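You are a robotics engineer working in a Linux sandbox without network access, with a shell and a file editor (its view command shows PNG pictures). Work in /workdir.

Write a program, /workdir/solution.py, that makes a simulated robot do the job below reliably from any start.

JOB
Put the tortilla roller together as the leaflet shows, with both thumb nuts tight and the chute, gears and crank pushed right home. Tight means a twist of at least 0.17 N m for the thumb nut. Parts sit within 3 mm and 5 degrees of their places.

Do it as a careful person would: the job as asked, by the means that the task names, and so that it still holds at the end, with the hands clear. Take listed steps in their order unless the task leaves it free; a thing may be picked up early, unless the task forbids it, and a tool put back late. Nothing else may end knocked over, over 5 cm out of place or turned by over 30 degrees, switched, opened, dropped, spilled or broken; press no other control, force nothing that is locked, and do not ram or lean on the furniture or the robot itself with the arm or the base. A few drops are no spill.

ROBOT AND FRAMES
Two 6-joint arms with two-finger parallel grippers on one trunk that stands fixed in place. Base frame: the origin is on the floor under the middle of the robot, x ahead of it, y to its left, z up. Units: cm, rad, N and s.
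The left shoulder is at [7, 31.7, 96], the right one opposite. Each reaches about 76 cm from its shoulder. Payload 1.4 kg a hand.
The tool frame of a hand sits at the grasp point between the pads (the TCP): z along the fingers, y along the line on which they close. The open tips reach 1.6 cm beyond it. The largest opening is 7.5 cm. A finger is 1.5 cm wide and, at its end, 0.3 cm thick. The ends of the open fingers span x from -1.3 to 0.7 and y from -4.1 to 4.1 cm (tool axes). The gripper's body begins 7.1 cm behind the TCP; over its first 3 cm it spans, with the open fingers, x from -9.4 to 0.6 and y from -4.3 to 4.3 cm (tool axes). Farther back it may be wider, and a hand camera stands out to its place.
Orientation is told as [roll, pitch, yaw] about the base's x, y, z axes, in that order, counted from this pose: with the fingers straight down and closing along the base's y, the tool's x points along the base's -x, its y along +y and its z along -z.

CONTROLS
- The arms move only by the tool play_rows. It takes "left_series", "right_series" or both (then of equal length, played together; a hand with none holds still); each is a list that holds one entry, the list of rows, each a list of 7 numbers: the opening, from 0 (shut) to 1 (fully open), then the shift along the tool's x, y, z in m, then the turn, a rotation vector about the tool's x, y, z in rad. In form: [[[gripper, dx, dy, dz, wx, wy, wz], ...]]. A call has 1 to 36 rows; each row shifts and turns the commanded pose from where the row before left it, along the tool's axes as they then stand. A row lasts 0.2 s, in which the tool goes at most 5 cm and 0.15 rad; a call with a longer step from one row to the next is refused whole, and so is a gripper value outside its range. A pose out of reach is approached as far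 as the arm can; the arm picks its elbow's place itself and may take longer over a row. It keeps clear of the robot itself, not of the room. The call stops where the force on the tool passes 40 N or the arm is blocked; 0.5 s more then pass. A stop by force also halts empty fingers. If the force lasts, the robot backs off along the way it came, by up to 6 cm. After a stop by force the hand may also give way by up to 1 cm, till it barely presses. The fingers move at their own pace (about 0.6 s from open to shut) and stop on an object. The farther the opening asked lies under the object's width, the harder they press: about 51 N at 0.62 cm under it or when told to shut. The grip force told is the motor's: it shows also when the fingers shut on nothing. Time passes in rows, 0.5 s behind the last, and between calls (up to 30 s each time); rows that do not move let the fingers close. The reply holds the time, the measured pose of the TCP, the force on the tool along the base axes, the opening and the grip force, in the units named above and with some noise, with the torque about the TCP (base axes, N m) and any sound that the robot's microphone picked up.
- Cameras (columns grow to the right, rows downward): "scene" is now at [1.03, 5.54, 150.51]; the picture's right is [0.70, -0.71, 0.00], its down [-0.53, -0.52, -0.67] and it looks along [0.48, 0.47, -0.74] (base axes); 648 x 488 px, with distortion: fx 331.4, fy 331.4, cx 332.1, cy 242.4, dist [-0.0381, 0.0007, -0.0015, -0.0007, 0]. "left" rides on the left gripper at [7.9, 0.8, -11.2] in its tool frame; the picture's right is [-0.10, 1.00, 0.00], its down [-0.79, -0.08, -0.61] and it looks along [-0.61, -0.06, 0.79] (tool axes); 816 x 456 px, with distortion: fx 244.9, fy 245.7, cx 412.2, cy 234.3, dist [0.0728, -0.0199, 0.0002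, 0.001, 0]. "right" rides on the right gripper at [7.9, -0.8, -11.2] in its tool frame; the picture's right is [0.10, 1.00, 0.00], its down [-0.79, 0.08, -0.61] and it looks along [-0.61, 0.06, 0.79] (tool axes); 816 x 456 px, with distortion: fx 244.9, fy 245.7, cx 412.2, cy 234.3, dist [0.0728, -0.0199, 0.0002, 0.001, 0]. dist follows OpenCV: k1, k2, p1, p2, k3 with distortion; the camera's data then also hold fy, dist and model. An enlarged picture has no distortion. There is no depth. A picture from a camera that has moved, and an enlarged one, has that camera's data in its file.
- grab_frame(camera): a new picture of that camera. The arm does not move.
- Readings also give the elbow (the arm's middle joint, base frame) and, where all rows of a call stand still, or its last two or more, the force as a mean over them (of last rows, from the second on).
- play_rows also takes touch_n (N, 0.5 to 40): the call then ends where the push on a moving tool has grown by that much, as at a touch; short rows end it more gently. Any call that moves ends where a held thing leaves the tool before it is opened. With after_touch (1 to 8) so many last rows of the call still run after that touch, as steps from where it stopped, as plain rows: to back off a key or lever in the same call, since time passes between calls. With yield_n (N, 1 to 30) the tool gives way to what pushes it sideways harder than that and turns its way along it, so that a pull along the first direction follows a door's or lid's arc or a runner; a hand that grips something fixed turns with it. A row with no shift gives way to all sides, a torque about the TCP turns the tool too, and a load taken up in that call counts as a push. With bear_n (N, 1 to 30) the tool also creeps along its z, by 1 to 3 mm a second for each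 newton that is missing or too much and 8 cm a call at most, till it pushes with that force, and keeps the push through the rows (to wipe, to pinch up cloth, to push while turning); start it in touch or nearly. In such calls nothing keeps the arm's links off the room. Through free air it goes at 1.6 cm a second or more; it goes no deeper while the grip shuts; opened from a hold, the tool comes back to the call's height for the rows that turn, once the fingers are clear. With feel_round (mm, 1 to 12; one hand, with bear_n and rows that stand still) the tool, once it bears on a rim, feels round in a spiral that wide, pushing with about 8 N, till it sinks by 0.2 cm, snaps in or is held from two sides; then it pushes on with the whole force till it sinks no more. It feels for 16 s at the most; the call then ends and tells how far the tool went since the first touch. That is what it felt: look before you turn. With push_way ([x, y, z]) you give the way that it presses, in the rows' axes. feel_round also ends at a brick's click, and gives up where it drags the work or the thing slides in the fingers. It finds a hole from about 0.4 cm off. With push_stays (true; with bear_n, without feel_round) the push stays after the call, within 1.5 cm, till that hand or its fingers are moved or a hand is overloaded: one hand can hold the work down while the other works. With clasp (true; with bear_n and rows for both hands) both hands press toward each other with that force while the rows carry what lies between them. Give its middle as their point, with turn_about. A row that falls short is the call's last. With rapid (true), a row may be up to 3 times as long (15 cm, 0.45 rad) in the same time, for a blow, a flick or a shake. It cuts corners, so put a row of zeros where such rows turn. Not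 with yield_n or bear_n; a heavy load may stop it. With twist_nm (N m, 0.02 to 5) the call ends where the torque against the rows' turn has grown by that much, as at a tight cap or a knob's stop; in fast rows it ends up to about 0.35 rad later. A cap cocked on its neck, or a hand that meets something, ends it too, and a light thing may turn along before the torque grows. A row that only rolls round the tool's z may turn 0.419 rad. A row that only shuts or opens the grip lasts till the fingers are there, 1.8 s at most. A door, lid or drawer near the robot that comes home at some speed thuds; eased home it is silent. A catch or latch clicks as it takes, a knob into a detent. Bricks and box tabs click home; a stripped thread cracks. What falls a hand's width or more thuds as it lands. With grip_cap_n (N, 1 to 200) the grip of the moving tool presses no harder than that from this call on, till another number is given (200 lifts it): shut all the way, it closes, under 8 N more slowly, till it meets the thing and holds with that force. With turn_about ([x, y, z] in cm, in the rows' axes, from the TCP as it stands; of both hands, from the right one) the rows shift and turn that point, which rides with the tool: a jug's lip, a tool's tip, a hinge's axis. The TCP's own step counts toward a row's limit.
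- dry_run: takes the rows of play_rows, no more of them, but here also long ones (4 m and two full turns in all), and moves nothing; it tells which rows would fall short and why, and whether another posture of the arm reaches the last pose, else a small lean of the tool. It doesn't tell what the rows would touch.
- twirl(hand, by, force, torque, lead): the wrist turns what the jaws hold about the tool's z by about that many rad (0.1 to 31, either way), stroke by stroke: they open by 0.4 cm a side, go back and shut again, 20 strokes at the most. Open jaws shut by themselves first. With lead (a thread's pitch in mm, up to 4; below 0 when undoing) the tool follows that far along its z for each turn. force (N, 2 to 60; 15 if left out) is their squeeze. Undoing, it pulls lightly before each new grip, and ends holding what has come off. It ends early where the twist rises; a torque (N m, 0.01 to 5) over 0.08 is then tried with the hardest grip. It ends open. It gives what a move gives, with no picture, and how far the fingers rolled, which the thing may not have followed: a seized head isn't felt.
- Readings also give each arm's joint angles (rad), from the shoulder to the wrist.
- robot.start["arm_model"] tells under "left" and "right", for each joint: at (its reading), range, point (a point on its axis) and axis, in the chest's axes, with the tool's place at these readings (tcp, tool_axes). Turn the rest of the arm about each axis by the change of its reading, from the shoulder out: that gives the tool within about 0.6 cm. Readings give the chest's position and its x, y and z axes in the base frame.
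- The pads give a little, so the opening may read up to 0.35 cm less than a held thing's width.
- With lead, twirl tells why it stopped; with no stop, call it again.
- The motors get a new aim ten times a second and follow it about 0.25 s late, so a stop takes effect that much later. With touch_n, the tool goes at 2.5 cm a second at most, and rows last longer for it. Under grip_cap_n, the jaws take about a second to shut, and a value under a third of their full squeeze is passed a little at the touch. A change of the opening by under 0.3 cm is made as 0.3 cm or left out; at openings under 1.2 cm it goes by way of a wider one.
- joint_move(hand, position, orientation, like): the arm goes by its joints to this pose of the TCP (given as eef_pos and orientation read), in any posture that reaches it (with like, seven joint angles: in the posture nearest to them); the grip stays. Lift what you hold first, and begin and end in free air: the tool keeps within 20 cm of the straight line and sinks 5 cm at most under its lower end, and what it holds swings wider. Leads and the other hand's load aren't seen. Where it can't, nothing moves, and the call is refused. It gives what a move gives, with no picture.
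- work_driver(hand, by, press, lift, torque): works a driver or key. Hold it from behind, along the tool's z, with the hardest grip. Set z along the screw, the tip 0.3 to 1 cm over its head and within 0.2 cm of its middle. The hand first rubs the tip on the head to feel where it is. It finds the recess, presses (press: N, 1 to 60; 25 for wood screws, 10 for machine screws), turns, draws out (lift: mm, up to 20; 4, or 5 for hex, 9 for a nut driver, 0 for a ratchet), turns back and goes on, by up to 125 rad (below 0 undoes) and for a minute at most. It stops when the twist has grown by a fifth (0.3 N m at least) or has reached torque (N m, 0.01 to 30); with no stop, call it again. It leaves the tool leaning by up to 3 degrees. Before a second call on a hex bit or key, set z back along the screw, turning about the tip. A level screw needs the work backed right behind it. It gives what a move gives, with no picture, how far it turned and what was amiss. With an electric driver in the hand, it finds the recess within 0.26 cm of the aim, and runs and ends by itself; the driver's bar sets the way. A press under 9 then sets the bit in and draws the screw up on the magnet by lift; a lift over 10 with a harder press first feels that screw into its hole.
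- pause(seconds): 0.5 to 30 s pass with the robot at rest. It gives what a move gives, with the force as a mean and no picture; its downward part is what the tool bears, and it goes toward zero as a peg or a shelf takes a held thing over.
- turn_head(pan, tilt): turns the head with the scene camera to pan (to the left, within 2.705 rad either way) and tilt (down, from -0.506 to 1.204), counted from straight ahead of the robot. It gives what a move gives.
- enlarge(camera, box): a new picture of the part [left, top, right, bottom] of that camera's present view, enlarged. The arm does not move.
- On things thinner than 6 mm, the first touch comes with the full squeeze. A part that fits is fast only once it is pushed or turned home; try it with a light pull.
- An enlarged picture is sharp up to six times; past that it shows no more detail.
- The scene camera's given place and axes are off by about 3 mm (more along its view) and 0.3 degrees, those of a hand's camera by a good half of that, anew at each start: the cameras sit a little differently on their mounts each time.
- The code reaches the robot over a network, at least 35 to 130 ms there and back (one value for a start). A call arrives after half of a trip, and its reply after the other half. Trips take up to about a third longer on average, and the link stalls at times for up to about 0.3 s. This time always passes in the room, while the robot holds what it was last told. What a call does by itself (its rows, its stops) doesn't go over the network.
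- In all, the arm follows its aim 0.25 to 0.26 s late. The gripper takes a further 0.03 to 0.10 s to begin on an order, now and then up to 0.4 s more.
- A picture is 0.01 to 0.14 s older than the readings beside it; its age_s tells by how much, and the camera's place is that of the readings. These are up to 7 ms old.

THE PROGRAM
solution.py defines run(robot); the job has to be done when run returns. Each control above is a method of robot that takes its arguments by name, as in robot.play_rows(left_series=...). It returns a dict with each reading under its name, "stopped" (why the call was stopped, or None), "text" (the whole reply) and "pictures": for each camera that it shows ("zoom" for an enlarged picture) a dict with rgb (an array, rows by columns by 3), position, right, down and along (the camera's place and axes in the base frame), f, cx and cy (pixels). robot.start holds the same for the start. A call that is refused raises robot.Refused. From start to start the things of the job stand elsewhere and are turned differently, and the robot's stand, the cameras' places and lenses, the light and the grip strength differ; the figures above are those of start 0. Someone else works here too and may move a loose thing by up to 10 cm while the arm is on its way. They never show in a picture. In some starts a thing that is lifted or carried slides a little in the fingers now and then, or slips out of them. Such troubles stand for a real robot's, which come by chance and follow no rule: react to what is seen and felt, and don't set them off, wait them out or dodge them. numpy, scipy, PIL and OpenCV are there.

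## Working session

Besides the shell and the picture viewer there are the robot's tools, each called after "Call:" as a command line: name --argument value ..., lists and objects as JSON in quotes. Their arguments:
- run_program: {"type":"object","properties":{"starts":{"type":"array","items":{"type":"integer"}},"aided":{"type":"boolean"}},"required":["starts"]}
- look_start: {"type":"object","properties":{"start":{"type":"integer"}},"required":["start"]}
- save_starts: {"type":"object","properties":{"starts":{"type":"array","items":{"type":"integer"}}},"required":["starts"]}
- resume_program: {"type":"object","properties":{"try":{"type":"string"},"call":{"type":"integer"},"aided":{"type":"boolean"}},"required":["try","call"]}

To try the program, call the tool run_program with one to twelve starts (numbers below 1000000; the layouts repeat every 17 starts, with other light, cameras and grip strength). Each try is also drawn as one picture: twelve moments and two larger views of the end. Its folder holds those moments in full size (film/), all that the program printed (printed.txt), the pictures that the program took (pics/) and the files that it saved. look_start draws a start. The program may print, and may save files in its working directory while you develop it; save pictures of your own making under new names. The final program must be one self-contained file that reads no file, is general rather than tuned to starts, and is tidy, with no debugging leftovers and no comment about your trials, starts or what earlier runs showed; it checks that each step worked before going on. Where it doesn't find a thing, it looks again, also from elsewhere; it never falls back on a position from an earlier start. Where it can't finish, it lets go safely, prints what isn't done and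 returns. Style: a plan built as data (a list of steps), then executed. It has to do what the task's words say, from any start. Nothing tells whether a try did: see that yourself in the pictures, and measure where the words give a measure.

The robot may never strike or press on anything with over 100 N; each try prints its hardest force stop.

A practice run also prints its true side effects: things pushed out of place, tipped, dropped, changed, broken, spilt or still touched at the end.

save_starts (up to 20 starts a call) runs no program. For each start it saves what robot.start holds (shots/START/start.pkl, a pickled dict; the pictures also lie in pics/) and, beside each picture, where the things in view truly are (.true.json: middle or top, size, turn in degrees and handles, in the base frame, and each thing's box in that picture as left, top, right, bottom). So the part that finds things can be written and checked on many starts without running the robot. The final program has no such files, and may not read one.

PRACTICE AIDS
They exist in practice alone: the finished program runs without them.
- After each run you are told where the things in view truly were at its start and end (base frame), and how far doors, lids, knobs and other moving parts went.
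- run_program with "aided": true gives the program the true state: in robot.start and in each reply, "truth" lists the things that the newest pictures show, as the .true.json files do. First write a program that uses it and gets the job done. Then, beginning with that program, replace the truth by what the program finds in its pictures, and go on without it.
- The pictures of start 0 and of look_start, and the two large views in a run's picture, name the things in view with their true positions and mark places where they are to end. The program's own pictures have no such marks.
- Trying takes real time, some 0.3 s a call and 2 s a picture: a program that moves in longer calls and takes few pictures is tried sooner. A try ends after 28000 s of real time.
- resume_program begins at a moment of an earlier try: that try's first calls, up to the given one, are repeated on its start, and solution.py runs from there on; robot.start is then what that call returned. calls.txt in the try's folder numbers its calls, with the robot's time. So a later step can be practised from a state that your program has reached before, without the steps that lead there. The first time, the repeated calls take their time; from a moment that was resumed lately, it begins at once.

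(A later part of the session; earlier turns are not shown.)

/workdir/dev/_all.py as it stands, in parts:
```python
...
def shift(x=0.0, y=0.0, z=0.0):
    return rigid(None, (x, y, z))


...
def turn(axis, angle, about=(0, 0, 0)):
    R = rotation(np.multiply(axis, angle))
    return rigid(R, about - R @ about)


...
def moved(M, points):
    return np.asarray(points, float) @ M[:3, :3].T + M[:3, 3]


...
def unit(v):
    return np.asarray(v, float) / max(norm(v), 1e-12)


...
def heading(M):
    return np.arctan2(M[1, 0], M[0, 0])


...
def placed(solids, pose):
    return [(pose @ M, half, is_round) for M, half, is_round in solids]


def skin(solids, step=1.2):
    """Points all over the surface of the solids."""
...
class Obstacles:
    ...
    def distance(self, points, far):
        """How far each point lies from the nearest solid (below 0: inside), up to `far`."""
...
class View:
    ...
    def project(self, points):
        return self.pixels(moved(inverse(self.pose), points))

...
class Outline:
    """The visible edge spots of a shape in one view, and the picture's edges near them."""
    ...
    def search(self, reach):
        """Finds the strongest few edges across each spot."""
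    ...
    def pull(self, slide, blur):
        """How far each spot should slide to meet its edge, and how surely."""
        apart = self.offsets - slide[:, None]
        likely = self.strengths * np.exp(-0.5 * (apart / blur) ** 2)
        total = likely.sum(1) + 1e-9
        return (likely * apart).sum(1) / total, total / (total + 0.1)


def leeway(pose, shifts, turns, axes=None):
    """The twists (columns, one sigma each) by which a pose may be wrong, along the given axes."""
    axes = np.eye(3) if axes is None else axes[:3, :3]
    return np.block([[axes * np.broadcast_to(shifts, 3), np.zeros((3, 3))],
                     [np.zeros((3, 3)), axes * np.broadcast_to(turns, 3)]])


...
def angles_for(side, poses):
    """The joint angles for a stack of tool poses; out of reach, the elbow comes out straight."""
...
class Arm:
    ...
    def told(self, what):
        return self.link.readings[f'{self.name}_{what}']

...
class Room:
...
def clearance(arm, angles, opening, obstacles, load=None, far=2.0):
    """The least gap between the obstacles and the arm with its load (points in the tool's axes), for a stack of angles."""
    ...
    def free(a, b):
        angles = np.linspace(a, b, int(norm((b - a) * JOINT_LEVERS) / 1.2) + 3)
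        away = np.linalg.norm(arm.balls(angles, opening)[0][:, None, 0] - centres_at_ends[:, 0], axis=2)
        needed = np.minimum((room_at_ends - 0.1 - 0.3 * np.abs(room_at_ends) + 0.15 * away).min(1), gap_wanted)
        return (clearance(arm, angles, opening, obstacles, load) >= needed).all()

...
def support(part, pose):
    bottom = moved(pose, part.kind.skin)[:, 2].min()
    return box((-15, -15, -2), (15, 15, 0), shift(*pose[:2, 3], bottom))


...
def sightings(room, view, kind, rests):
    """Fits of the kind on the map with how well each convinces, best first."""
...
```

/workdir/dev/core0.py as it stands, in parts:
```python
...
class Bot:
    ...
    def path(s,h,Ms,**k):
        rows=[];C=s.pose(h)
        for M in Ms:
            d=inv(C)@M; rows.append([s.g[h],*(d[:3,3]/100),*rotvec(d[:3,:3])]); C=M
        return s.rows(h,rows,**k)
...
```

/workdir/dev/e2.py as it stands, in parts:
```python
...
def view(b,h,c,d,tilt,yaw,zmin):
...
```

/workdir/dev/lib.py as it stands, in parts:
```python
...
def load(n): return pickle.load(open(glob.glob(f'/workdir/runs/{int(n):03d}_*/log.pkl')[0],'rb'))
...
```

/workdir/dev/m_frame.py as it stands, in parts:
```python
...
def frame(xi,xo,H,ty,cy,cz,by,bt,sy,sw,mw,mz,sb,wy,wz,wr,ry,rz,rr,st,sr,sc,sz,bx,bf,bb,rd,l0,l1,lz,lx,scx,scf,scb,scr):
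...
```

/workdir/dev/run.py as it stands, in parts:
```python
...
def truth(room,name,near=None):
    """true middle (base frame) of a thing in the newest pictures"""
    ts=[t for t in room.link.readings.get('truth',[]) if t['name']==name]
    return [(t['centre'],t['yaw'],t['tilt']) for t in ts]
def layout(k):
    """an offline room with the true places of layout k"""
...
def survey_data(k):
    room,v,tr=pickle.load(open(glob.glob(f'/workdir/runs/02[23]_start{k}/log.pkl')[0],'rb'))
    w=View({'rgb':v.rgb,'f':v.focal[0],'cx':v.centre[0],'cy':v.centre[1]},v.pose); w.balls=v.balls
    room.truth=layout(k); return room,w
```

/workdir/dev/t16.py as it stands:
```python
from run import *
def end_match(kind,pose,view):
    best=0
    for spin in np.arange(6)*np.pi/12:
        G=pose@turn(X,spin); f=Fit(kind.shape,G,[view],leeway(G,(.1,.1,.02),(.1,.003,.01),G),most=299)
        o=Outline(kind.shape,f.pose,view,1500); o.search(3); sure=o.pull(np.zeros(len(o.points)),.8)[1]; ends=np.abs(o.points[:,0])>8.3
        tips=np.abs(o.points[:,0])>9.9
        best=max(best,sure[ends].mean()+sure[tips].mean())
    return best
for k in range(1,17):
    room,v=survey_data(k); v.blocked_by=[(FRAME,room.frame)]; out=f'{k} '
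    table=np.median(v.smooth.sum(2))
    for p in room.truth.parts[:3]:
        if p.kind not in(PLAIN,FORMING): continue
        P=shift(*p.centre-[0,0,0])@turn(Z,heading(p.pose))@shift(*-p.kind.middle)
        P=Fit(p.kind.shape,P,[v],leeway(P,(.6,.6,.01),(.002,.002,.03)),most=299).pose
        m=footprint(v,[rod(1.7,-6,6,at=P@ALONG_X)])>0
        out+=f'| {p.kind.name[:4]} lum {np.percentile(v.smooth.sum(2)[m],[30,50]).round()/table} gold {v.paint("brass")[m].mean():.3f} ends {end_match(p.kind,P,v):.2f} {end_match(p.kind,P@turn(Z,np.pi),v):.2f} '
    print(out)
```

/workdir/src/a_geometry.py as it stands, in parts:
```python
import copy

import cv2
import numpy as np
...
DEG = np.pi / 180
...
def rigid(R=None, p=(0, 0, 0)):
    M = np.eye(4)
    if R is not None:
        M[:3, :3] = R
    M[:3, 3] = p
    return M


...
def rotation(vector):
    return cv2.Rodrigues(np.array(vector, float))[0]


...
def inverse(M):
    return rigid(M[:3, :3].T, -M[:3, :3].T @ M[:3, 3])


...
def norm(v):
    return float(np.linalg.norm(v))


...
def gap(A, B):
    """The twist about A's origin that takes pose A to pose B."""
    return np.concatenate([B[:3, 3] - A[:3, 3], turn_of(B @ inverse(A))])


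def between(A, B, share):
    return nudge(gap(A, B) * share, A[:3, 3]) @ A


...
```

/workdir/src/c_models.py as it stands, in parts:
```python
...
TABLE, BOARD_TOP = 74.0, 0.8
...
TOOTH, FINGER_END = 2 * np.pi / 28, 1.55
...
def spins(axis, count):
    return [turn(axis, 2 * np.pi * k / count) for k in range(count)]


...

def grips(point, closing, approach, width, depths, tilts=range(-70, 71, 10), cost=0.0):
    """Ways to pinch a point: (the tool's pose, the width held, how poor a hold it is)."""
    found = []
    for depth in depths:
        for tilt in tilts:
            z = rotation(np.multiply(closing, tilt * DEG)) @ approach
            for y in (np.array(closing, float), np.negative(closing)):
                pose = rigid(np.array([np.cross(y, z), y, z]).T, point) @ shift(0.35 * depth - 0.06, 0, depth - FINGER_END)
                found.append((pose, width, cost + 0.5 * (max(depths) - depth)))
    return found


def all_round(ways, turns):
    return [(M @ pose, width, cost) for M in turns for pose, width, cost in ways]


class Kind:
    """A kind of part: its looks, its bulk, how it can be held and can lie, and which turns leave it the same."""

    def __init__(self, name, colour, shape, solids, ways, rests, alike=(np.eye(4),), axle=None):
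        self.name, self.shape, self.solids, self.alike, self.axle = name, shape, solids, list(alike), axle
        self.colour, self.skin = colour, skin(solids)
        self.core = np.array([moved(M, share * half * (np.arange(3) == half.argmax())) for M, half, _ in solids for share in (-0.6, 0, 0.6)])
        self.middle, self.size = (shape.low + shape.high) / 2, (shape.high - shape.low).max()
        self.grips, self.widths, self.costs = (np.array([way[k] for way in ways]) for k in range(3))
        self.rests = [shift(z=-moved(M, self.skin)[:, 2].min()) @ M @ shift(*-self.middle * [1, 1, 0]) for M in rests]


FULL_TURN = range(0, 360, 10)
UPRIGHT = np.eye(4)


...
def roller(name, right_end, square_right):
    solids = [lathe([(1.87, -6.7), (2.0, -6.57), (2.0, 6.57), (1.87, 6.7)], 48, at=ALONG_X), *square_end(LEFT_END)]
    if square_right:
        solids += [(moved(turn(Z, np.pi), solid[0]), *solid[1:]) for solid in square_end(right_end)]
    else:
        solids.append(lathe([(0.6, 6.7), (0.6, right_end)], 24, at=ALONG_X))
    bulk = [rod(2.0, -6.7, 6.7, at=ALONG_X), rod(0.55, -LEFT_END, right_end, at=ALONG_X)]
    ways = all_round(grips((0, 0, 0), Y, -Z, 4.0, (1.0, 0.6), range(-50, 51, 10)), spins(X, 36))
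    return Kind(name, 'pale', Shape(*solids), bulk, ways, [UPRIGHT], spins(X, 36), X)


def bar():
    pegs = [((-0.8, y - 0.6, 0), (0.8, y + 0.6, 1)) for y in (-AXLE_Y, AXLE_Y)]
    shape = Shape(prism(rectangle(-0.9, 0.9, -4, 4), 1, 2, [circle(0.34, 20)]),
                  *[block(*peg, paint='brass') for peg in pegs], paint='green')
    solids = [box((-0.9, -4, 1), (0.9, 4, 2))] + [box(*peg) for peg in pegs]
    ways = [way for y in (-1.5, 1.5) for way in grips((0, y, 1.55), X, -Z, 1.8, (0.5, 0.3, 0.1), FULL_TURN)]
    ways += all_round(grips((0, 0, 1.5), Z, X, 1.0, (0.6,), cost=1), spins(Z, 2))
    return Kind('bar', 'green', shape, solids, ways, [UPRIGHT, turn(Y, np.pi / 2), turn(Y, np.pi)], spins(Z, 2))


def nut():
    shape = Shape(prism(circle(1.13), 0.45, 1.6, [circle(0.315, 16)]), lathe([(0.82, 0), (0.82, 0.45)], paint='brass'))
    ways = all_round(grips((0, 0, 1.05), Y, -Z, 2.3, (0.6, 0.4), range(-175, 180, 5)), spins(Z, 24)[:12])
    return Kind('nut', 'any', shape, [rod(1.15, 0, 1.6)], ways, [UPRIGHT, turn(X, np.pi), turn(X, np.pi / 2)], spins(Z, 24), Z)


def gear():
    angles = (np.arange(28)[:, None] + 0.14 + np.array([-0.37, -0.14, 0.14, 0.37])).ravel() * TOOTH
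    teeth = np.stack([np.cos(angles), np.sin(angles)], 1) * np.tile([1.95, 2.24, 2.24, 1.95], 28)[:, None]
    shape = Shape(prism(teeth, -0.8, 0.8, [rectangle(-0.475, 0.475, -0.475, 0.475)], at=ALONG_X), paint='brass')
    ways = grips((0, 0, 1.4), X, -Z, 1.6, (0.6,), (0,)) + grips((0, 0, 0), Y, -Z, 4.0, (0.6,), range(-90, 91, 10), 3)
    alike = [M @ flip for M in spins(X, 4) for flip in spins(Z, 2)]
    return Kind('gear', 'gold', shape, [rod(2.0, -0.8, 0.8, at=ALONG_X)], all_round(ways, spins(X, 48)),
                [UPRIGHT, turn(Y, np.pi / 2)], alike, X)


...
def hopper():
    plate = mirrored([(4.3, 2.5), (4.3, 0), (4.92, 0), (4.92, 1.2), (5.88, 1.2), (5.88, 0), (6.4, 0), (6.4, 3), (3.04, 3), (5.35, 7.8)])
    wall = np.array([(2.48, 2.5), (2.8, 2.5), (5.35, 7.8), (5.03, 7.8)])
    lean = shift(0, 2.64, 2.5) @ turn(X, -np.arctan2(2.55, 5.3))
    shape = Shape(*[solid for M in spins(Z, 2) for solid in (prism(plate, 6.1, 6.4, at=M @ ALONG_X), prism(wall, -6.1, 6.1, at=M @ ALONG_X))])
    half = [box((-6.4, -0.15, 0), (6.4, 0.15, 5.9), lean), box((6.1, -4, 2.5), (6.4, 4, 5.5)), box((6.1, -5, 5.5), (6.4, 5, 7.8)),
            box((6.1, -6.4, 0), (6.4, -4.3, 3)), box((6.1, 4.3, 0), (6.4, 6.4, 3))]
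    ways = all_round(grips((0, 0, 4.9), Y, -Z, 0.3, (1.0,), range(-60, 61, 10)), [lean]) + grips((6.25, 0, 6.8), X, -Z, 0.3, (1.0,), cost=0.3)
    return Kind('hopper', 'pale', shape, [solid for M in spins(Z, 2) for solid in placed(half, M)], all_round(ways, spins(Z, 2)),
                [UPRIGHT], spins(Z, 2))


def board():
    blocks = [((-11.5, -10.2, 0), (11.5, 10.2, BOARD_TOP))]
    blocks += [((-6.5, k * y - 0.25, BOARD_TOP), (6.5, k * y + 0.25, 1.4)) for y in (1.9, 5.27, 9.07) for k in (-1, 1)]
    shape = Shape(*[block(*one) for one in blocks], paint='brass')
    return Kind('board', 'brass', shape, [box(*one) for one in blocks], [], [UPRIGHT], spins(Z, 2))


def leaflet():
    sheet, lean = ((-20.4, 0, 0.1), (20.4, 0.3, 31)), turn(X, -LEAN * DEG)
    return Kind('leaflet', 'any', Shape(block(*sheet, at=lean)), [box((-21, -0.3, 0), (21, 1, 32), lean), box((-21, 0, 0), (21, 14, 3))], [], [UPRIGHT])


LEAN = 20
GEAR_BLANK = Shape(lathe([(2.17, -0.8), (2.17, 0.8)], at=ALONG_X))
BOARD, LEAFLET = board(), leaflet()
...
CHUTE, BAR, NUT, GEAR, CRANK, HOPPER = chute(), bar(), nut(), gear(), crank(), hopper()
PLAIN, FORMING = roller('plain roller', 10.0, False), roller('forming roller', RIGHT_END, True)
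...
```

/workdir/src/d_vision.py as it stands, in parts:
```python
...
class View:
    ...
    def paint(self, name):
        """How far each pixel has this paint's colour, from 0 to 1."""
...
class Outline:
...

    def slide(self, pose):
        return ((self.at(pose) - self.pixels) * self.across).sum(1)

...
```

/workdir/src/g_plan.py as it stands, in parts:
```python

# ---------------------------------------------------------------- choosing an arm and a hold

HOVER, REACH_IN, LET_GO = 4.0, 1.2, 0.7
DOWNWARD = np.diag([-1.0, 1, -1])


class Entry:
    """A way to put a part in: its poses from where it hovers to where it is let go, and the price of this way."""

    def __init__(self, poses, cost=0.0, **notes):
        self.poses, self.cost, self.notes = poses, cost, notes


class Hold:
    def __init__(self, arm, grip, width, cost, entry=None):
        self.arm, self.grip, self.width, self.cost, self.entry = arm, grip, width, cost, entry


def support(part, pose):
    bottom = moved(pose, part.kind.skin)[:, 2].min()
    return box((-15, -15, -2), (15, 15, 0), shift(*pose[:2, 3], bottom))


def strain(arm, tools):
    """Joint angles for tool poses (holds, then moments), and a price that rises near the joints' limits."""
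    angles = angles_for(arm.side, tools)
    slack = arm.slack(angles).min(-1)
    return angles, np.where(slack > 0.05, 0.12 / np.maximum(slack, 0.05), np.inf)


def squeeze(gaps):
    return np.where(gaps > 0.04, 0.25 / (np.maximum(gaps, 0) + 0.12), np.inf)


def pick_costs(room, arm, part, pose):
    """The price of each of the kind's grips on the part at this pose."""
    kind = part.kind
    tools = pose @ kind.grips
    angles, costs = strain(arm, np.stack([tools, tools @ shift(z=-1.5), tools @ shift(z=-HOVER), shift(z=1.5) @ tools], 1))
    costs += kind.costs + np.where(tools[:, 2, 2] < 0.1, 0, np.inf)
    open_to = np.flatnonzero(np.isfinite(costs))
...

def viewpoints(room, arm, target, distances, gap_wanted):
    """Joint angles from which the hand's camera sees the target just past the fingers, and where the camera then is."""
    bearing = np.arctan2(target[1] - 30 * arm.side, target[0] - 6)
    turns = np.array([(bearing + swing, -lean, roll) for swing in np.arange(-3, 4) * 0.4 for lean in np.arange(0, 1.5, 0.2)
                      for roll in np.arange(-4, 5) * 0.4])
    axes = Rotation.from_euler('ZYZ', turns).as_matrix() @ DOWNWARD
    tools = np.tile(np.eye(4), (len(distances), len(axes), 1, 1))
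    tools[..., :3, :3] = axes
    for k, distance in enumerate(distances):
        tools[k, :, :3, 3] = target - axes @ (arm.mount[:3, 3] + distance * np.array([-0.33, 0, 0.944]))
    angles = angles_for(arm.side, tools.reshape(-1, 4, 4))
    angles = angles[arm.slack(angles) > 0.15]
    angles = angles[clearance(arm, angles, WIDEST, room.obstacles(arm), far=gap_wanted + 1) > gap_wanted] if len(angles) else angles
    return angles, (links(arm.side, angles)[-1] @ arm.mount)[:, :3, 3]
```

View /workdir/pics/v.png

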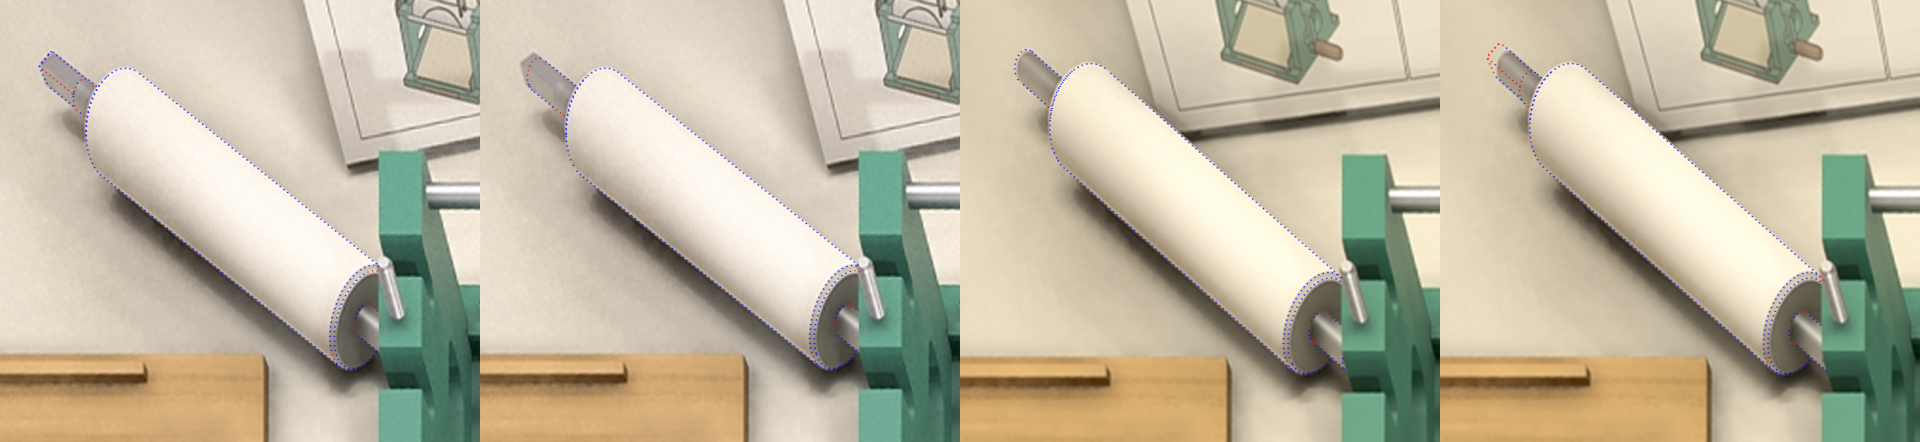

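```bash
cd /workdir/dev; cat > t17.py <<'F'
from run import *
room,v=survey_data(5); v.blocked_by=[(FRAME,room.frame)]; p=room.truth.parts[1]; kind=PLAIN
P=shift(*p.centre)@turn(Z,heading(p.pose))@shift(*-p.kind.middle)
P=Fit(p.kind.shape,P,[v],leeway(P,(.6,.6,.01),(.002,.002,.03)),most=299).pose
for pose in (P,P@turn(Z,np.pi)):
  for spin in np.arange(6)*np.pi/12:
        G=pose@turn(X,spin); f=Fit(kind.shape,G,[v],leeway(G,(.1,.1,.02),(.1,.003,.01),G),most=299)
        o=Outline(kind.shape,f.pose,v,1500); o.search(3); sure=o.pull(np.zeros(len(o.points)),.8)[1]; ends=np.abs(o.points[:,0])>8.3
        tips=np.abs(o.points[:,0])>9.9
        print(ends.sum(),tips.sum(),sure[ends].mean().round(2),sure[tips].mean().round(2),gap(G,f.pose)[:3],end=' | ')
  print()
F
python t17.py
```

```text
52 21 0.73 0.82 [-0.002 -0.002  0.009] | 54 21 0.69 0.81 [ 0.    -0.004  0.009] | 51 22 0.51 0.54 [0.01  0.003 0.019] | 52 21 0.6 0.65 [0.    0.01  0.008] | 54 23 0.63 0.74 [-0.003  0.004  0.008] | 53 22 0.74 0.85 [-0.009 -0.003  0.009] | 
24 8 0.8 0.83 [-0.01   0.177  0.017] | 27 11 0.69 0.53 [0.    0.006 0.013] | 26 10 0.76 0.66 [-0.027  0.034  0.049] | 26 10 0.7 0.56 [-0.016  0.004  0.028] | 26 10 0.74 0.6 [-0.03   0.002  0.048] | 27 11 0.81 0.85 [-0.021  0.037  0.072] | 
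```

```bash
cd /workdir; python - <<'F'
p='/workdir/src/d_vision.py'; s=open(p).read()
s=s.replace('''    def slide(self, pose):''','''    def support(self):
        """How strong an edge runs right through each spot, from 0 to 1."""
        self.search(3)
        return (self.strengths * np.exp(-0.5 * (self.offsets / 0.9) ** 2)).max(1)

    def slide(self, pose):''')
open(p,'w').write(s)
F
cd dev; python - <<'F'
s=open('t16.py').read()
a=s.index("        o=Outline"); b=s.index("    return best")
s=s[:a]+'''        o=Outline(kind.shape,f.pose,view,2500); tips=np.abs(o.points[:,0])>np.where(o.points[:,0]<0,-kind.shape.low[0],kind.shape.high[0])-.15
        best=max(best,o.support()[tips].sum()/(tips.sum()+5))
'''+s[b:]
s=s.replace("""lum {np.percentile(v.smooth.sum(2)[m],[30,50]).round()/table} gold {v.paint("brass")[m].mean():.3f} """,'')
s=s.replace("print(out)","print(out,end='\\n' if k%2==0 else '   ')")
open('t16.py','w').write(s)
F
python t16.py
```

```text
1 | plai ends 0.45 0.08 | form ends 0.59 0.09    2 | plai ends 0.56 0.08 | form ends 0.64 0.11 
3 | plai ends 0.49 0.09 | form ends 0.51 0.07    4 | plai ends 0.52 0.10 | form ends 0.54 0.09 
5 | plai ends 0.51 0.51 | form ends 0.61 0.13    6 | plai ends 0.55 0.04 | form ends 0.53 0.07 
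7 | plai ends 0.49 0.11 | form ends 0.43 0.16    8 | plai ends 0.39 0.05 | form ends 0.55 0.08 
9 | plai ends 0.52 0.16 | form ends 0.66 0.14    10 | plai ends 0.39 0.18 | form ends 0.60 0.10 
11 | plai ends 0.47 0.08 | form ends 0.58 0.06    12 | plai ends 0.47 0.11 | form ends 0.63 0.15 
13 | plai ends 0.48 0.08 | form ends 0.59 0.07    14 | plai ends 0.19 0.03 | form ends 0.65 0.13 
15 | plai ends 0.26 0.00 | form ends 0.52 0.09    16 | plai ends 0.44 0.14 | form ends 0.60 0.19 
```

```bash
cd /workdir/dev; cat > t17.py <<'F'
from run import *
room,v=survey_data(5); v.blocked_by=[(FRAME,room.frame)]; p=room.truth.parts[1]; kind=PLAIN
P=shift(*p.centre)@turn(Z,heading(p.pose))@shift(*-p.kind.middle)
P=Fit(p.kind.shape,P,[v],leeway(P,(.6,.6,.01),(.002,.002,.03)),most=299).pose@turn(Z,np.pi)
for spin in np.arange(6)*np.pi/12:
        G=P@turn(X,spin); f=Fit(kind.shape,G,[v],leeway(G,(.1,.1,.02),(.1,.003,.01),G),most=299)
        o=Outline(kind.shape,f.pose,v,2500); tips=np.abs(o.points[:,0])>np.where(o.points[:,0]<0,-kind.shape.low[0],kind.shape.high[0])-.15
        print(gap(G,f.pose)[:3],o.support()[tips].round(1),o.points[tips,0].mean())
F
python t17.py
```

```text
[-0.01   0.177  0.017] [0.7 0.9 0.5 0.4 0.6 0.7 0.7 0.5 0.6] 9.984780298168308
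[0.    0.006 0.013] [0.7 0.9 0.9 0.5 0.2 0.  0.  0.  0.1 0.2 0.9 0.9] 9.991180738601305
[-0.027  0.034  0.049] [0.9 0.9 0.7 0.2 0.  0.  0.2 0.5 0.9 0.9] 9.993000549249626
[-0.016  0.004  0.028] [0.3 0.9 0.9 0.  0.  0.  0.1 0.4 0.9 0.9 0.6] 9.989320426919484
[-0.03   0.002  0.048] [0.  0.9 0.9 0.  0.1 0.2 0.9 0.9 0.8 0.6 0.3] 9.985786981649245
[-0.021  0.037  0.072] [0.2 0.9 0.9 0.4 0.8 0.9 0.9 0.8 0.9 0.9 0.6] 9.98942615736879
```

```bash
cd /workdir/dev; python - <<'F'
s=open('t16.py').read()
a=s.index("def end_match"); b=s.index("for k in range(1,17)")
s=s[:a]+'''def end_match(kind,pose,view):
    scores=[]
    for spin in np.arange(12)*np.pi/24:
        o=Outline(kind.shape,pose@turn(X,spin),view,2500); x=o.points[:,0]
        lengthwise=unit(np.subtract(*view.project(moved(pose,(X,-X)))))
        tips=((x<kind.shape.low[0]+.15)|(x>kind.shape.high[0]-.15))&(np.abs(o.across@lengthwise)>.6)
        scores.append(o.support()[tips].sum()/(tips.sum()+3))
    return np.mean(np.sort(scores)[-4:])
'''+s[b:]
open('t16.py','w').write(s)
F
python t16.py
```

```text
1 | plai ends 0.53 0.05 | form ends 0.57 0.06    2 | plai ends 0.59 0.02 | form ends 0.60 0.05 
3 | plai ends 0.49 0.04 | form ends 0.47 0.04    4 | plai ends 0.56 0.04 | form ends 0.55 0.08 
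5 | plai ends 0.64 0.05 | form ends 0.67 0.08    6 | plai ends 0.57 0.01 | form ends 0.51 0.05 
7 | plai ends 0.55 0.06 | form ends 0.44 0.14    8 | plai ends 0.49 0.04 | form ends 0.55 0.08 
9 | plai ends 0.51 0.07 | form ends 0.67 0.07    10 | plai ends 0.44 0.16 | form ends 0.56 0.06 
11 | plai ends 0.52 0.03 | form ends 0.55 0.03    12 | plai ends 0.51 0.01 | form ends 0.66 0.11 
13 | plai ends 0.49 0.04 | form ends 0.59 0.05    14 | plai ends 0.20 0.00 | form ends 0.69 0.06 
15 | plai ends 0.43 0.00 | form ends 0.54 0.08    16 | plai ends 0.50 0.05 | form ends 0.67 0.14 
```

```bash
cd /workdir; cat dev/x2.py | head -30; python - <<'F'
p='/workdir/src/c_models.py'; s=open(p).read()
a=s.index("def grips("); b=s.index("FULL_TURN =")
s=s[:a]+'''def grips(point, closing, approach, width, depths, tilts=range(-70, 71, 10), cost=0.0):
    """Ways to pinch a point: (the tool's pose, the width held, how poor a hold it is)."""
    found = []
    for depth in depths:
        for tilt in tilts:
            z = rotation(np.multiply(closing, tilt * DEG)) @ approach
            for y in (np.array(closing, float), np.negative(closing)):
                pose = rigid(np.array([np.cross(y, z), y, z]).T, point) @ shift(0.35 * depth - 0.06, 0, depth - FINGER_END)
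                found.append((pose, width, cost + 0.5 * (max(depths) - depth)))
    return found


def all_round(ways, turns):
    return [(M @ pose, width, cost) for M in turns for pose, width, cost in ways]


class Kind:
    """A kind of part: its looks, its bulk, how it can be held and can lie, and which turns leave it the same.
    A hold that costs SLIGHT or more serves only to shift it a little."""

    def __init__(self, name, colour, shape, solids, ways, rests, alike=(np.eye(4),), axle=None):
        self.name, self.colour, self.shape, self.solids, self.alike, self.axle = name, colour, shape, solids, np.array(alike), axle
        self.skin = skin(solids)
        self.core = np.array([moved(M, share * half * (np.arange(3) == half.argmax())) for M, half, _ in solids for share in (-0.6, 0, 0.6)])
        self.middle, self.size = (shape.low + shape.high) / 2, (shape.high - shape.low).max()
        self.grips, self.widths, self.costs = (np.array([way[k] for way in ways]) for k in range(3))
        self.rests = [shift(z=-moved(M, self.skin)[:, 2].min()) @ M @ shift(*-self.middle * [1, 1, 0]) for M in rests]


SLIGHT = 10
'''+s[b:]
s=s.replace("""    ways = all_round(grips((0, 0, 0), Y, -Z, 4.0, (1.0, 0.6), range(-50, 51, 10)), spins(X, 36))
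""","""    ways = grips((0, 0, 0), Y, -Z, 4.0, (1.0, 0.6), range(-50, 51, 10))
    ways += [way for x in (-8.0, 8.0, 9.0) for way in grips((x, 0, 0), Y, -Z, 1.2, (0.7,), range(-60, 61, 10), SLIGHT)]
""")
s=s.replace("""    ways = [way for y in (-1.5, 1.5) for way in grips((0, y, 1.55), X, -Z, 1.8, (0.5, 0.3, 0.1), FULL_TURN)]
    ways += all_round(grips((0, 0, 1.5), Z, X, 1.0, (0.6,), cost=1), spins(Z, 2))
""","""    ways = grips((0, 1.5, 1.55), X, -Z, 1.8, (0.5, 0.3, 0.1), FULL_TURN) + grips((0, 0, 1.5), Z, X, 1.0, (0.6,), cost=SLIGHT)
    for roll, yaw in itertools.product((-28, -14, 0, 14, 28), (-20, 0, 20)):
        skew, width = turn(Z, yaw * DEG) @ turn(Y, roll * DEG), 1.8 + (abs(roll) + 2 * abs(yaw)) / 100
        for y in (0, 3):
            askew = grips((0, 0, 0), X, -Z, width, (0.4,), cost=SLIGHT + (abs(roll) + abs(yaw)) / 20 + y / 6)
            ways += all_round(askew, [shift(0, y, 1.55) @ skew])
""")
s=s.replace("ways = all_round(grips((0, 0, 1.05), Y, -Z, 2.3, (0.6, 0.4), range(-175, 180, 5)), spins(Z, 24)[:12])","ways = grips((0, 0, 1.05), Y, -Z, 2.3, (0.6, 0.4), range(-175, 180, 5))")
s=s.replace("""    ways = grips((0, 0, 1.4), X, -Z, 1.6, (0.6,), (0,)) + grips((0, 0, 0), Y, -Z, 4.0, (0.6,), range(-90, 91, 10), 3)
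""","""    ways = grips((0, 0, 1.3), X, -Z, 1.6, (0.7, 0.45), (0,)) + grips((0, 0, 0), Y, -Z, 4.0, (0.6,), range(0, 91, 10), 0.6)
    ways += grips((0.45, 0, 0), Y, -Z, 4.0, (0.6, 0.3), range(-30, 91, 10), 0.8)
""").replace("all_round(ways, spins(X, 48)),","all_round(ways, spins(X, 48)[:12]),")
s=s.replace("""    ways = all_round(grips((0, 0, 4.9), Y, -Z, 0.3, (1.0,), range(-60, 61, 10)), [lean]) + grips((6.25, 0, 6.8), X, -Z, 0.3, (1.0,), cost=0.3)
""","""    ways = all_round(grips((0, 0, 4.9), Y, -Z, 0.3, (1.0,), range(-60, 61, 10)), [lean])
    ways += [way for y in (-2, 0, 2) for way in grips((6.25, y, 6.8), X, -Z, 0.3, (1.0,), cost=0.3 + 0.2 * abs(y))]
""").replace("all_round(ways, spins(Z, 2)),\n                [UPRIGHT], spins(Z, 2))","ways, [UPRIGHT], spins(Z, 2))")
s=s.replace("    sheet, lean = ((-20.4, 0, 0.1), (20.4, 0.3, 31)), turn(X, -LEAN * DEG)","    sheet, lean = ((-20.4, 0, 0.1), (20.4, 0.3, 31)), turn(X, -20 * DEG)").replace("LEAN = 20\n","")
open(p,'w').write(s)
p='/workdir/src/a_geometry.py'; s=open(p).read(); open(p,'w').write(s.replace("import copy\n","import copy\nimport itertools\n"))

p='/workdir/src/g_plan.py'; s=open(p).read()
tail=s[s.index("def viewpoints"):]
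open(p,'w').write('''

# ---------------------------------------------------------------- choosing an arm and a hold

HOVER, REACH_IN, LET_GO = 4.0, 1.2, 0.7
DETOUR = 7
DOWNWARD = np.diag([-1.0, 1, -1])
RESTING_SPOTS = [(x, y) for x in range(-36, 37, 6) for y in (-19, -15, -9, -2, 5)]


class Entry:
    """A way to put a part in or down: its poses from where it hovers to where it is let go, and its price."""

    def __init__(self, poses, cost=0.0, final=True):
        self.poses, self.cost, self.final = np.array(poses), cost, final


class Hold:
    """An arm's grip on a part; `same` is the turn, one that leaves the part as it is, for which the grip is told."""

    def __init__(self, arm, kind, same, which, cost):
        self.arm, self.same, self.cost = arm, kind.alike[same], cost
        self.grip, self.width, self.firm = kind.grips[which], kind.widths[which], kind.costs[which] < SLIGHT


def strain(arm, tools):
    """Joint angles for tool poses (moments last), and a price that rises near the joints' limits."""
    angles = angles_for(arm.side, tools)
    slack = arm.slack(angles).min(-1)
    return angles, np.where((slack > 0.05) & (tools[..., -1, 2, 2] < 0.1), 0.12 / np.maximum(slack, 0.05), np.inf)


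def squeeze(gaps):
    return np.where(gaps > 0.04, 0.25 / (np.maximum(gaps, 0) + 0.12), np.inf)


def pick_costs(room, arm, part, pose, wanted=slice(None), roughly=False):
    """The price of each of the kind's grips (columns) on the part at this pose, for each of its like turns (rows)."""
    kind = part.kind
    tools = (pose @ kind.alike)[:, None] @ kind.grips[wanted]
    if roughly:
        return strain(arm, tools[:, :, None])[1] + kind.costs[wanted]
    angles, costs = strain(arm, np.stack([tools, tools @ shift(z=-1.5), tools @ shift(z=-HOVER), shift(z=1.5) @ tools], 2))
    reached = np.isfinite(costs)
    if reached.any():
        floor = box((-15, -15, -2), (15, 15, 0), shift(*pose[:2, 3], moved(pose, kind.skin)[:, 2].min()))
        openings = np.broadcast_to(kind.widths[wanted], costs.shape)[reached, None] + REACH_IN
        obstacles = room.obstacles(None, [part], placed(kind.solids, pose) + [floor])
        costs[reached] += squeeze(clearance(arm, angles[reached][:, :3], openings, obstacles).min(1))
    return costs + kind.costs[wanted]


def entry_costs(room, arm, part, entry, turns, grips_, widths, roughly=False):
    """The price of the entry for each grip (columns), with the part turned in each of these ways (rows)."""
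    tools = np.moveaxis((entry.poses[:, None] @ turns)[:, :, None] @ grips_, 0, 2)
    leaving = tools[:, :, -1:] @ np.array([shift(z=z) for z in (0, -1.5, -3)])
    angles, costs = strain(arm, np.concatenate([tools, leaving], 2))
    openings = np.broadcast_to(widths[:, None] + LET_GO * (np.arange(angles.shape[2]) >= len(entry.poses)), angles.shape[:3])
    if np.isfinite(costs).any() and not roughly:
        obstacles = room.obstacles(None, [part])
        for moments, weight in ((slice(-3, -2), 1), (slice(None), 0.5)):
            left = np.isfinite(costs)
            if left.any():
                costs[left] += weight * squeeze(clearance(arm, angles[left][:, moments], openings[left][:, moments], obstacles).min(1))
    return costs + entry.cost


class Planner:
    """Finds the cheapest way to bring a part to one of its entries: at once, or by way of a free place on the table."""

    def __init__(self, room, part, entries):
        self.room, self.part, self.kind, self.entries = room, part, part.kind, entries
        self.endings = {}
        self.firm = np.flatnonzero(self.kind.costs < SLIGHT)

    def ending(self, arm):
        """What the cheapest entry costs with each grip."""
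        if arm not in self.endings:
            kind, costs = self.kind, np.full(len(self.kind.grips), np.inf)
            costs[self.firm] = np.min([entry_costs(self.room, arm, self.part, entry, kind.alike, kind.grips[self.firm], kind.widths[self.firm])
                                       for entry in self.entries], axis=(0, 1))
            self.endings[arm] = costs
        return self.endings[arm]

    def onward(self, pose, roughly):
        """What it costs to bring the part in from this pose; if no grip does that, to bring it on at all."""
        costs = []
        for arm in self.room.arms:
            endings = np.minimum(self.ending(arm), 2 * DETOUR)[self.firm]
            costs.append((pick_costs(self.room, arm, self.part, pose, self.firm, roughly) + endings).min())
        return min(costs)

    def gaps(self, poses):
        """How far the part stays from all that stands on the table, at these poses."""
        points = self.kind.skin[::2] @ np.swapaxes(poses[..., :3, :3], -1, -2) + poses[..., None, :3, 3]
        points[..., 2] = np.maximum(points[..., 2], TABLE + 0.9)
        edge = moved(inverse(self.room.frame), points)[..., 1] - TABLE_LOW[1]
        return np.minimum(self.room.obstacles(None, [self.part]).distance(points, 1.2), edge).min(-1)

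    def resting_places(self):
        """Entries that set the part down somewhere free."""
        rests = self.kind.rests[1:2] if self.kind is GEAR else self.kind.rests[:2 if self.kind is CRANK else 1]
        yaws = [0] if self.kind is NUT else np.arange(0, 90, 30) if self.kind is GEAR else np.arange(0, 360, 30)
        poses = np.array([self.room.frame @ shift(x, y) @ turn(Z, yaw * DEG) @ rest for x, y in RESTING_SPOTS for yaw in yaws for rest in rests])
        return [Entry([shift(z=3) @ pose, pose], 0, False) for pose in poses[self.gaps(poses) > 1.1]]

    def shifts(self, pose):
        """Entries that move the part a little way, barely lifted."""
        centre, lift, steps = moved(pose, self.kind.middle), shift(z=0.5), np.arange(-15, 16, 3)
        drop = TABLE - moved(pose, self.kind.skin)[:, 2].min()
        ends = [shift(x, y, drop) @ turn(Z, yaw * DEG, centre) @ pose for x in steps for y in steps for yaw in (-40, -20, 0, 20, 40)]
        ends = np.array(ends)[self.gaps(np.array(ends)) > 0.8]
        ways = np.array([[lift @ between(pose, shift(z=max(-drop, 0)) @ end, share) for share in np.linspace(0, 1, 7)] + [end] for end in ends])
        ways = ways[self.gaps(ways[:, :-1]).min(1) > min(0.5, self.gaps(lift @ pose) - 0.1)] if len(ways) else ways
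        return [Entry(way, 0.1 * norm(gap(pose, way[-1]) * [1, 1, 1, 10, 10, 10]), False) for way in ways]

    def best_detour(self, arm, entries, turns, grips_, widths, costs):
        """The cheapest of these entries for grips with these prices, counting what follows: (price, entry, turn, grip)."""
        rough = [(entry_costs(self.room, arm, self.part, entry, turns, grips_, widths, True) + costs).min() for entry in entries]
        rough = [price + self.onward(entry.poses[-1], True) if np.isfinite(price) else price for price, entry in zip(rough, entries)]
        best = (np.inf, None, None, None)
        for k in np.argsort(rough)[:120]:
            if rough[k] + 2.5 >= best[0]:
                break
            prices = entry_costs(self.room, arm, self.part, entries[k], turns, grips_, widths) + costs
            if np.isfinite(prices.min()) and (price := prices.min() + self.onward(entries[k].poses[-1], False)) < best[0]:
                best = (price, entries[k], *np.unravel_index(prices.argmin(), prices.shape))
        return best

    def hold(self, arms, near=None):
        """The cheapest hold on the lying part, or None; with `near`, one that is turned much like this tool pose."""
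        kind, pose, picks, holds = self.kind, self.part.pose, {}, []
        for arm in arms:
            picks[arm] = costs = pick_costs(self.room, arm, self.part, pose)
            if near is not None:
                costs += 8 * np.linalg.norm(((pose @ kind.alike)[:, None] @ kind.grips - near)[..., :3, :3], axis=(2, 3))
            if np.isfinite(costs).any():
                costs = costs + self.ending(arm)
                holds.append(Hold(arm, kind, *np.unravel_index(costs.argmin(), costs.shape), costs.min()))
        for firm, arm in itertools.product((True, False), arms):
            costs = np.where((kind.costs < SLIGHT) == firm, picks[arm], np.inf)
            if costs.min() + DETOUR + 4 >= min((hold.cost for hold in holds), default=np.inf):
                continue
            some = np.argsort(costs, axis=None)[:min(np.isfinite(costs).sum(), 60)]
            same, which = np.unravel_index(some, costs.shape)
            entries, turns = (self.resting_places(), kind.alike) if firm else (self.shifts(pose), np.eye(4)[None])
            price, _, _, k = self.best_detour(arm, entries, turns, kind.alike[same] @ kind.grips[which], kind.widths[which], costs.flat[some])
            if k is not None:
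                holds.append(Hold(arm, kind, same[k], which[k], price + DETOUR))
        return min((hold for hold in holds if np.isfinite(hold.cost)), key=lambda hold: hold.cost, default=None)

    def entry(self, carry, rest_first=False):
        """The cheapest entry for the part as it truly lies in the hand, or None."""
        grip, width, turns = inverse(carry.held)[None], np.array([carry.width]), self.kind.alike
        price, entry, same = np.inf, None, None
        if carry.firm and not rest_first:
            prices = np.array([entry_costs(self.room, carry.arm, self.part, one, turns, grip, width)[:, 0] for one in self.entries])
            k, same = np.unravel_index(prices.argmin(), prices.shape)
            price, entry = prices.min(), self.entries[k]
        if price > DETOUR + 4:
            entries, some = (self.resting_places(), turns) if carry.firm else (self.shifts(carry.lay), np.eye(4)[None])
            detour = self.best_detour(carry.arm, entries, some, grip, width, 0)
            if detour[0] + DETOUR < price:
                price, entry, same, turns = detour[0], detour[1], detour[2], some
        return Entry(entry.poses @ turns[same], entry.cost, entry.final) if np.isfinite(price) else None


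'''+tail)
F
cat > src/k_steps.py <<'F'


# ---------------------------------------------------------------- the steps

def chute_entries(room, goal):
    return [Entry([goal @ shift(0, y, z) for y, z in ((-13.8, 1.7), (-8.9, 1.7), (-5.4, 1.3), (-5.4, 0))])]


def roller_entries(room, goal):
    return [Entry([shift(z=z) @ goal for z in (4.35, *np.linspace(2.65, drop, 5))], 1.5 * drop) for drop in np.arange(6) * 0.3]


def bar_entries(room, goal):
    return [Entry([shift(z=z) @ goal for z in (3.5, 2.5, 1.2, 0)])]


def nut_entries(room, goal):
    return [Entry([shift(z=z) @ goal for z in (2.7, 1.6, 0.6)])]


def gear_entries(room, goal):
    return [Entry([goal @ shift(-out) for out in (3.6, 2.4, 1.5, short)], cost) for short, cost in ((0, 0), (0.45, 1.5), (0.85, 2.5))]


def crank_entries(room, goal):
    return [Entry([goal @ M @ shift(out) for out in (4.2, 2.7, 1.8, short)], short + 1 - (goal @ M)[2, 2])
            for short in (0, 0.5, 1.0) for M in spins(X, 4)]


def hopper_entries(room, goal):
    return [Entry([shift(z=z) @ goal for z in (5.2, 2.5, 1.2, 0)])]
F
cd dev; cat >> run.py <<'F'
def surveyed(k):
    """offline room with the parts at their true places, plus the board and leaflet as found"""
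    f=f'/workdir/dev/cache/{k}.pkl'; os.makedirs('/workdir/dev/cache',exist_ok=True); room=layout(k)
    if not os.path.exists(f):
        r,v=survey_data(k); room.parts,keep=[],room.parts; room.frame,F=r.frame,room.frame
        L=sightings(room,v,LEAFLET,LEAFLET.rests)[0][1].pose; B=sightings(room,v,BOARD,BOARD.rests)[0][1].pose; room.parts=keep; room.frame=F
        if k==0: B=shift(15.1,55.9,74)@turn(Z,-50*DEG)
        pickle.dump((L,B),open(f,'wb'))
    room.leaflet.pose,room.board.pose=pickle.load(open(f,'rb')); room.parts+=[room.leaflet,room.board]
    for p in room.parts:
        if p.kind is GEAR and p.pose[2,3]<75: p.pose=p.pose@turn(Y,np.pi/2)
        if p.kind in(PLAIN,FORMING): p.pose=shift(*p.pose[:3,3])@turn(Z,heading(p.pose))
    return room
F
cat > t18.py <<'F'
from run import *
G=[(CHUTE,shift(0,-1.1,1.27),chute_entries),(PLAIN,shift(0,2.1,9.56),roller_entries),(FORMING,shift(0,-2.1,9.56),roller_entries),(BAR,shift(-7.7,0,10.3),bar_entries),(BAR,shift(7.7,0,10.3),bar_entries),
(NUT,shift(-7.7,0,12.3),nut_entries),(NUT,shift(7.7,0,12.3),nut_entries),(GEAR,shift(-9.4,2.1,9.56)@turn(X,.4),gear_entries),(GEAR,shift(-9.4,-2.1,9.56)@turn(X,1.1),gear_entries),(CRANK,shift(8.7,-2.1,9.56)@turn(X,1.1),crank_entries),(HOPPER,shift(0,0,9.3),hopper_entries)]
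class C: pass
for k in map(int,sys.argv[1:]):
    room=surveyed(k); out=f'{k:2d}'; t0=time.process_time()
    for kind,goal,ent in G:
        goal=room.frame@goal; ps=[p for p in room.parts if p.kind is kind and not p.fitted]
        if not ps: out+=' ?'; continue
        p=min(ps,key=lambda p:min(min(pick_costs(room,a,p,p.pose).min() for a in room.arms),20)+.05*norm(p.centre-goal[:3,3]))
        pl=Planner(room,p,ent(room,goal)); out+=f' {kind.name[:2]}:'
        for it in range(4):
            h=pl.hold(room.arms)
            if h is None: out+='NONE'; break
            c=C(); c.arm=h.arm; c.held=inverse(h.grip); c.width=h.width; c.firm=h.firm; c.lay=p.pose@h.same; e=pl.entry(c)
            if e is None: out+='NOENTRY'; break
            out+=f'{h.arm.name[0]}{h.cost:.0f}'+('' if e.final else '>' if h.firm else '~')
            if e.final: break
            p.pose=e.poses[-1]
        p.pose=goal; p.fitted=True
    print(out,f'{time.process_time()-t0:.0f}s',flush=True)
F
time python t18.py 1 7
```

```text
from run import *
import core0,json
def setup(robot,k=1):
    room=Room(Link(robot)); room.frame=shift(54.87,7.56,74)@turn(Z,-89.9*DEG)
    room.parts=[Part(KINDS[t['name']],true_pose(t)) for t in json.load(open(f'/workdir/shots/{k}/pics/000_scene.true.json'))['things'] if t['name'] in KINDS]
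    room.home={a.name:angles_for(a.side,core0.tool([24,30*a.side,101])) for a in room.arms}
    for a in room.arms: travel(room,a,room.home[a.name])
    for a in room.arms:
        print(calibrate(room,a),a.errors[:14]); travel(room,a,room.home[a.name])
    snap(room,'cal'); return room
@guarded
def run(robot):
    room=setup(robot); a=room.arms[0]
    travel(room,a,angles_for(1,shift(54,15,91)@turn(Y,-30*DEG)@rigid(DOWNWARD)))
    sight(room,a); P0=a.reading; T0=a.pose
    def rows(d,n=1,rest=0,**k):
        v=a.reading[:3,:3].T@np.array(d)/100/n; r=room.link.call('play_rows',left_series=[[[1.,*v,0,0,0]]*n+[[1.,0,0,0,0,0,0]]*rest],**k)
        return (gap(P0,a.reading)[:3]*10).round(1)
    print('zeros',*[rows([0,0,0]) for _ in range(6)])
    print('zeros x6',*[rows([0,0,0],6) for _ in range(4)])
    out=[]
    for _ in range(4): room.link.call('pause',seconds=1); out.append((gap(P0,a.reading)[:3]*10).round(1))
    print('pause',*out)
    for ax in (X,Y,Z):
        for sg in(1,-1): print(ax*sg,'0.4mm',*[rows(ax*sg*.04) for _ in range(6)])
    for ax in (X,Y,Z):
        for sg in(1,-1):
            print(ax*sg,'2mm',*[rows(ax*sg*.2,2,3) for _ in range(3)]); a.forget(np.full(6,.05)); sight(room,a); print('     true',(gap(T0,a.pose)[:3]*10).round(1))
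 1 ch:r1 pl:l2 fo:l4 ba:l2 ba:NONE nu:l1 nu:l1 ge:l2 ge:l2 cr:r5 ho:r1 12s
 7 ch:r1 pl:l22~l3 fo:l4 ba:l2 ba:r2 nu:l1 nu:r1 ge:l2 ge:l2 cr:r5 ho:r1 15s
real	0m19.942s
user	0m33.393s
sys	0m0.426s
```

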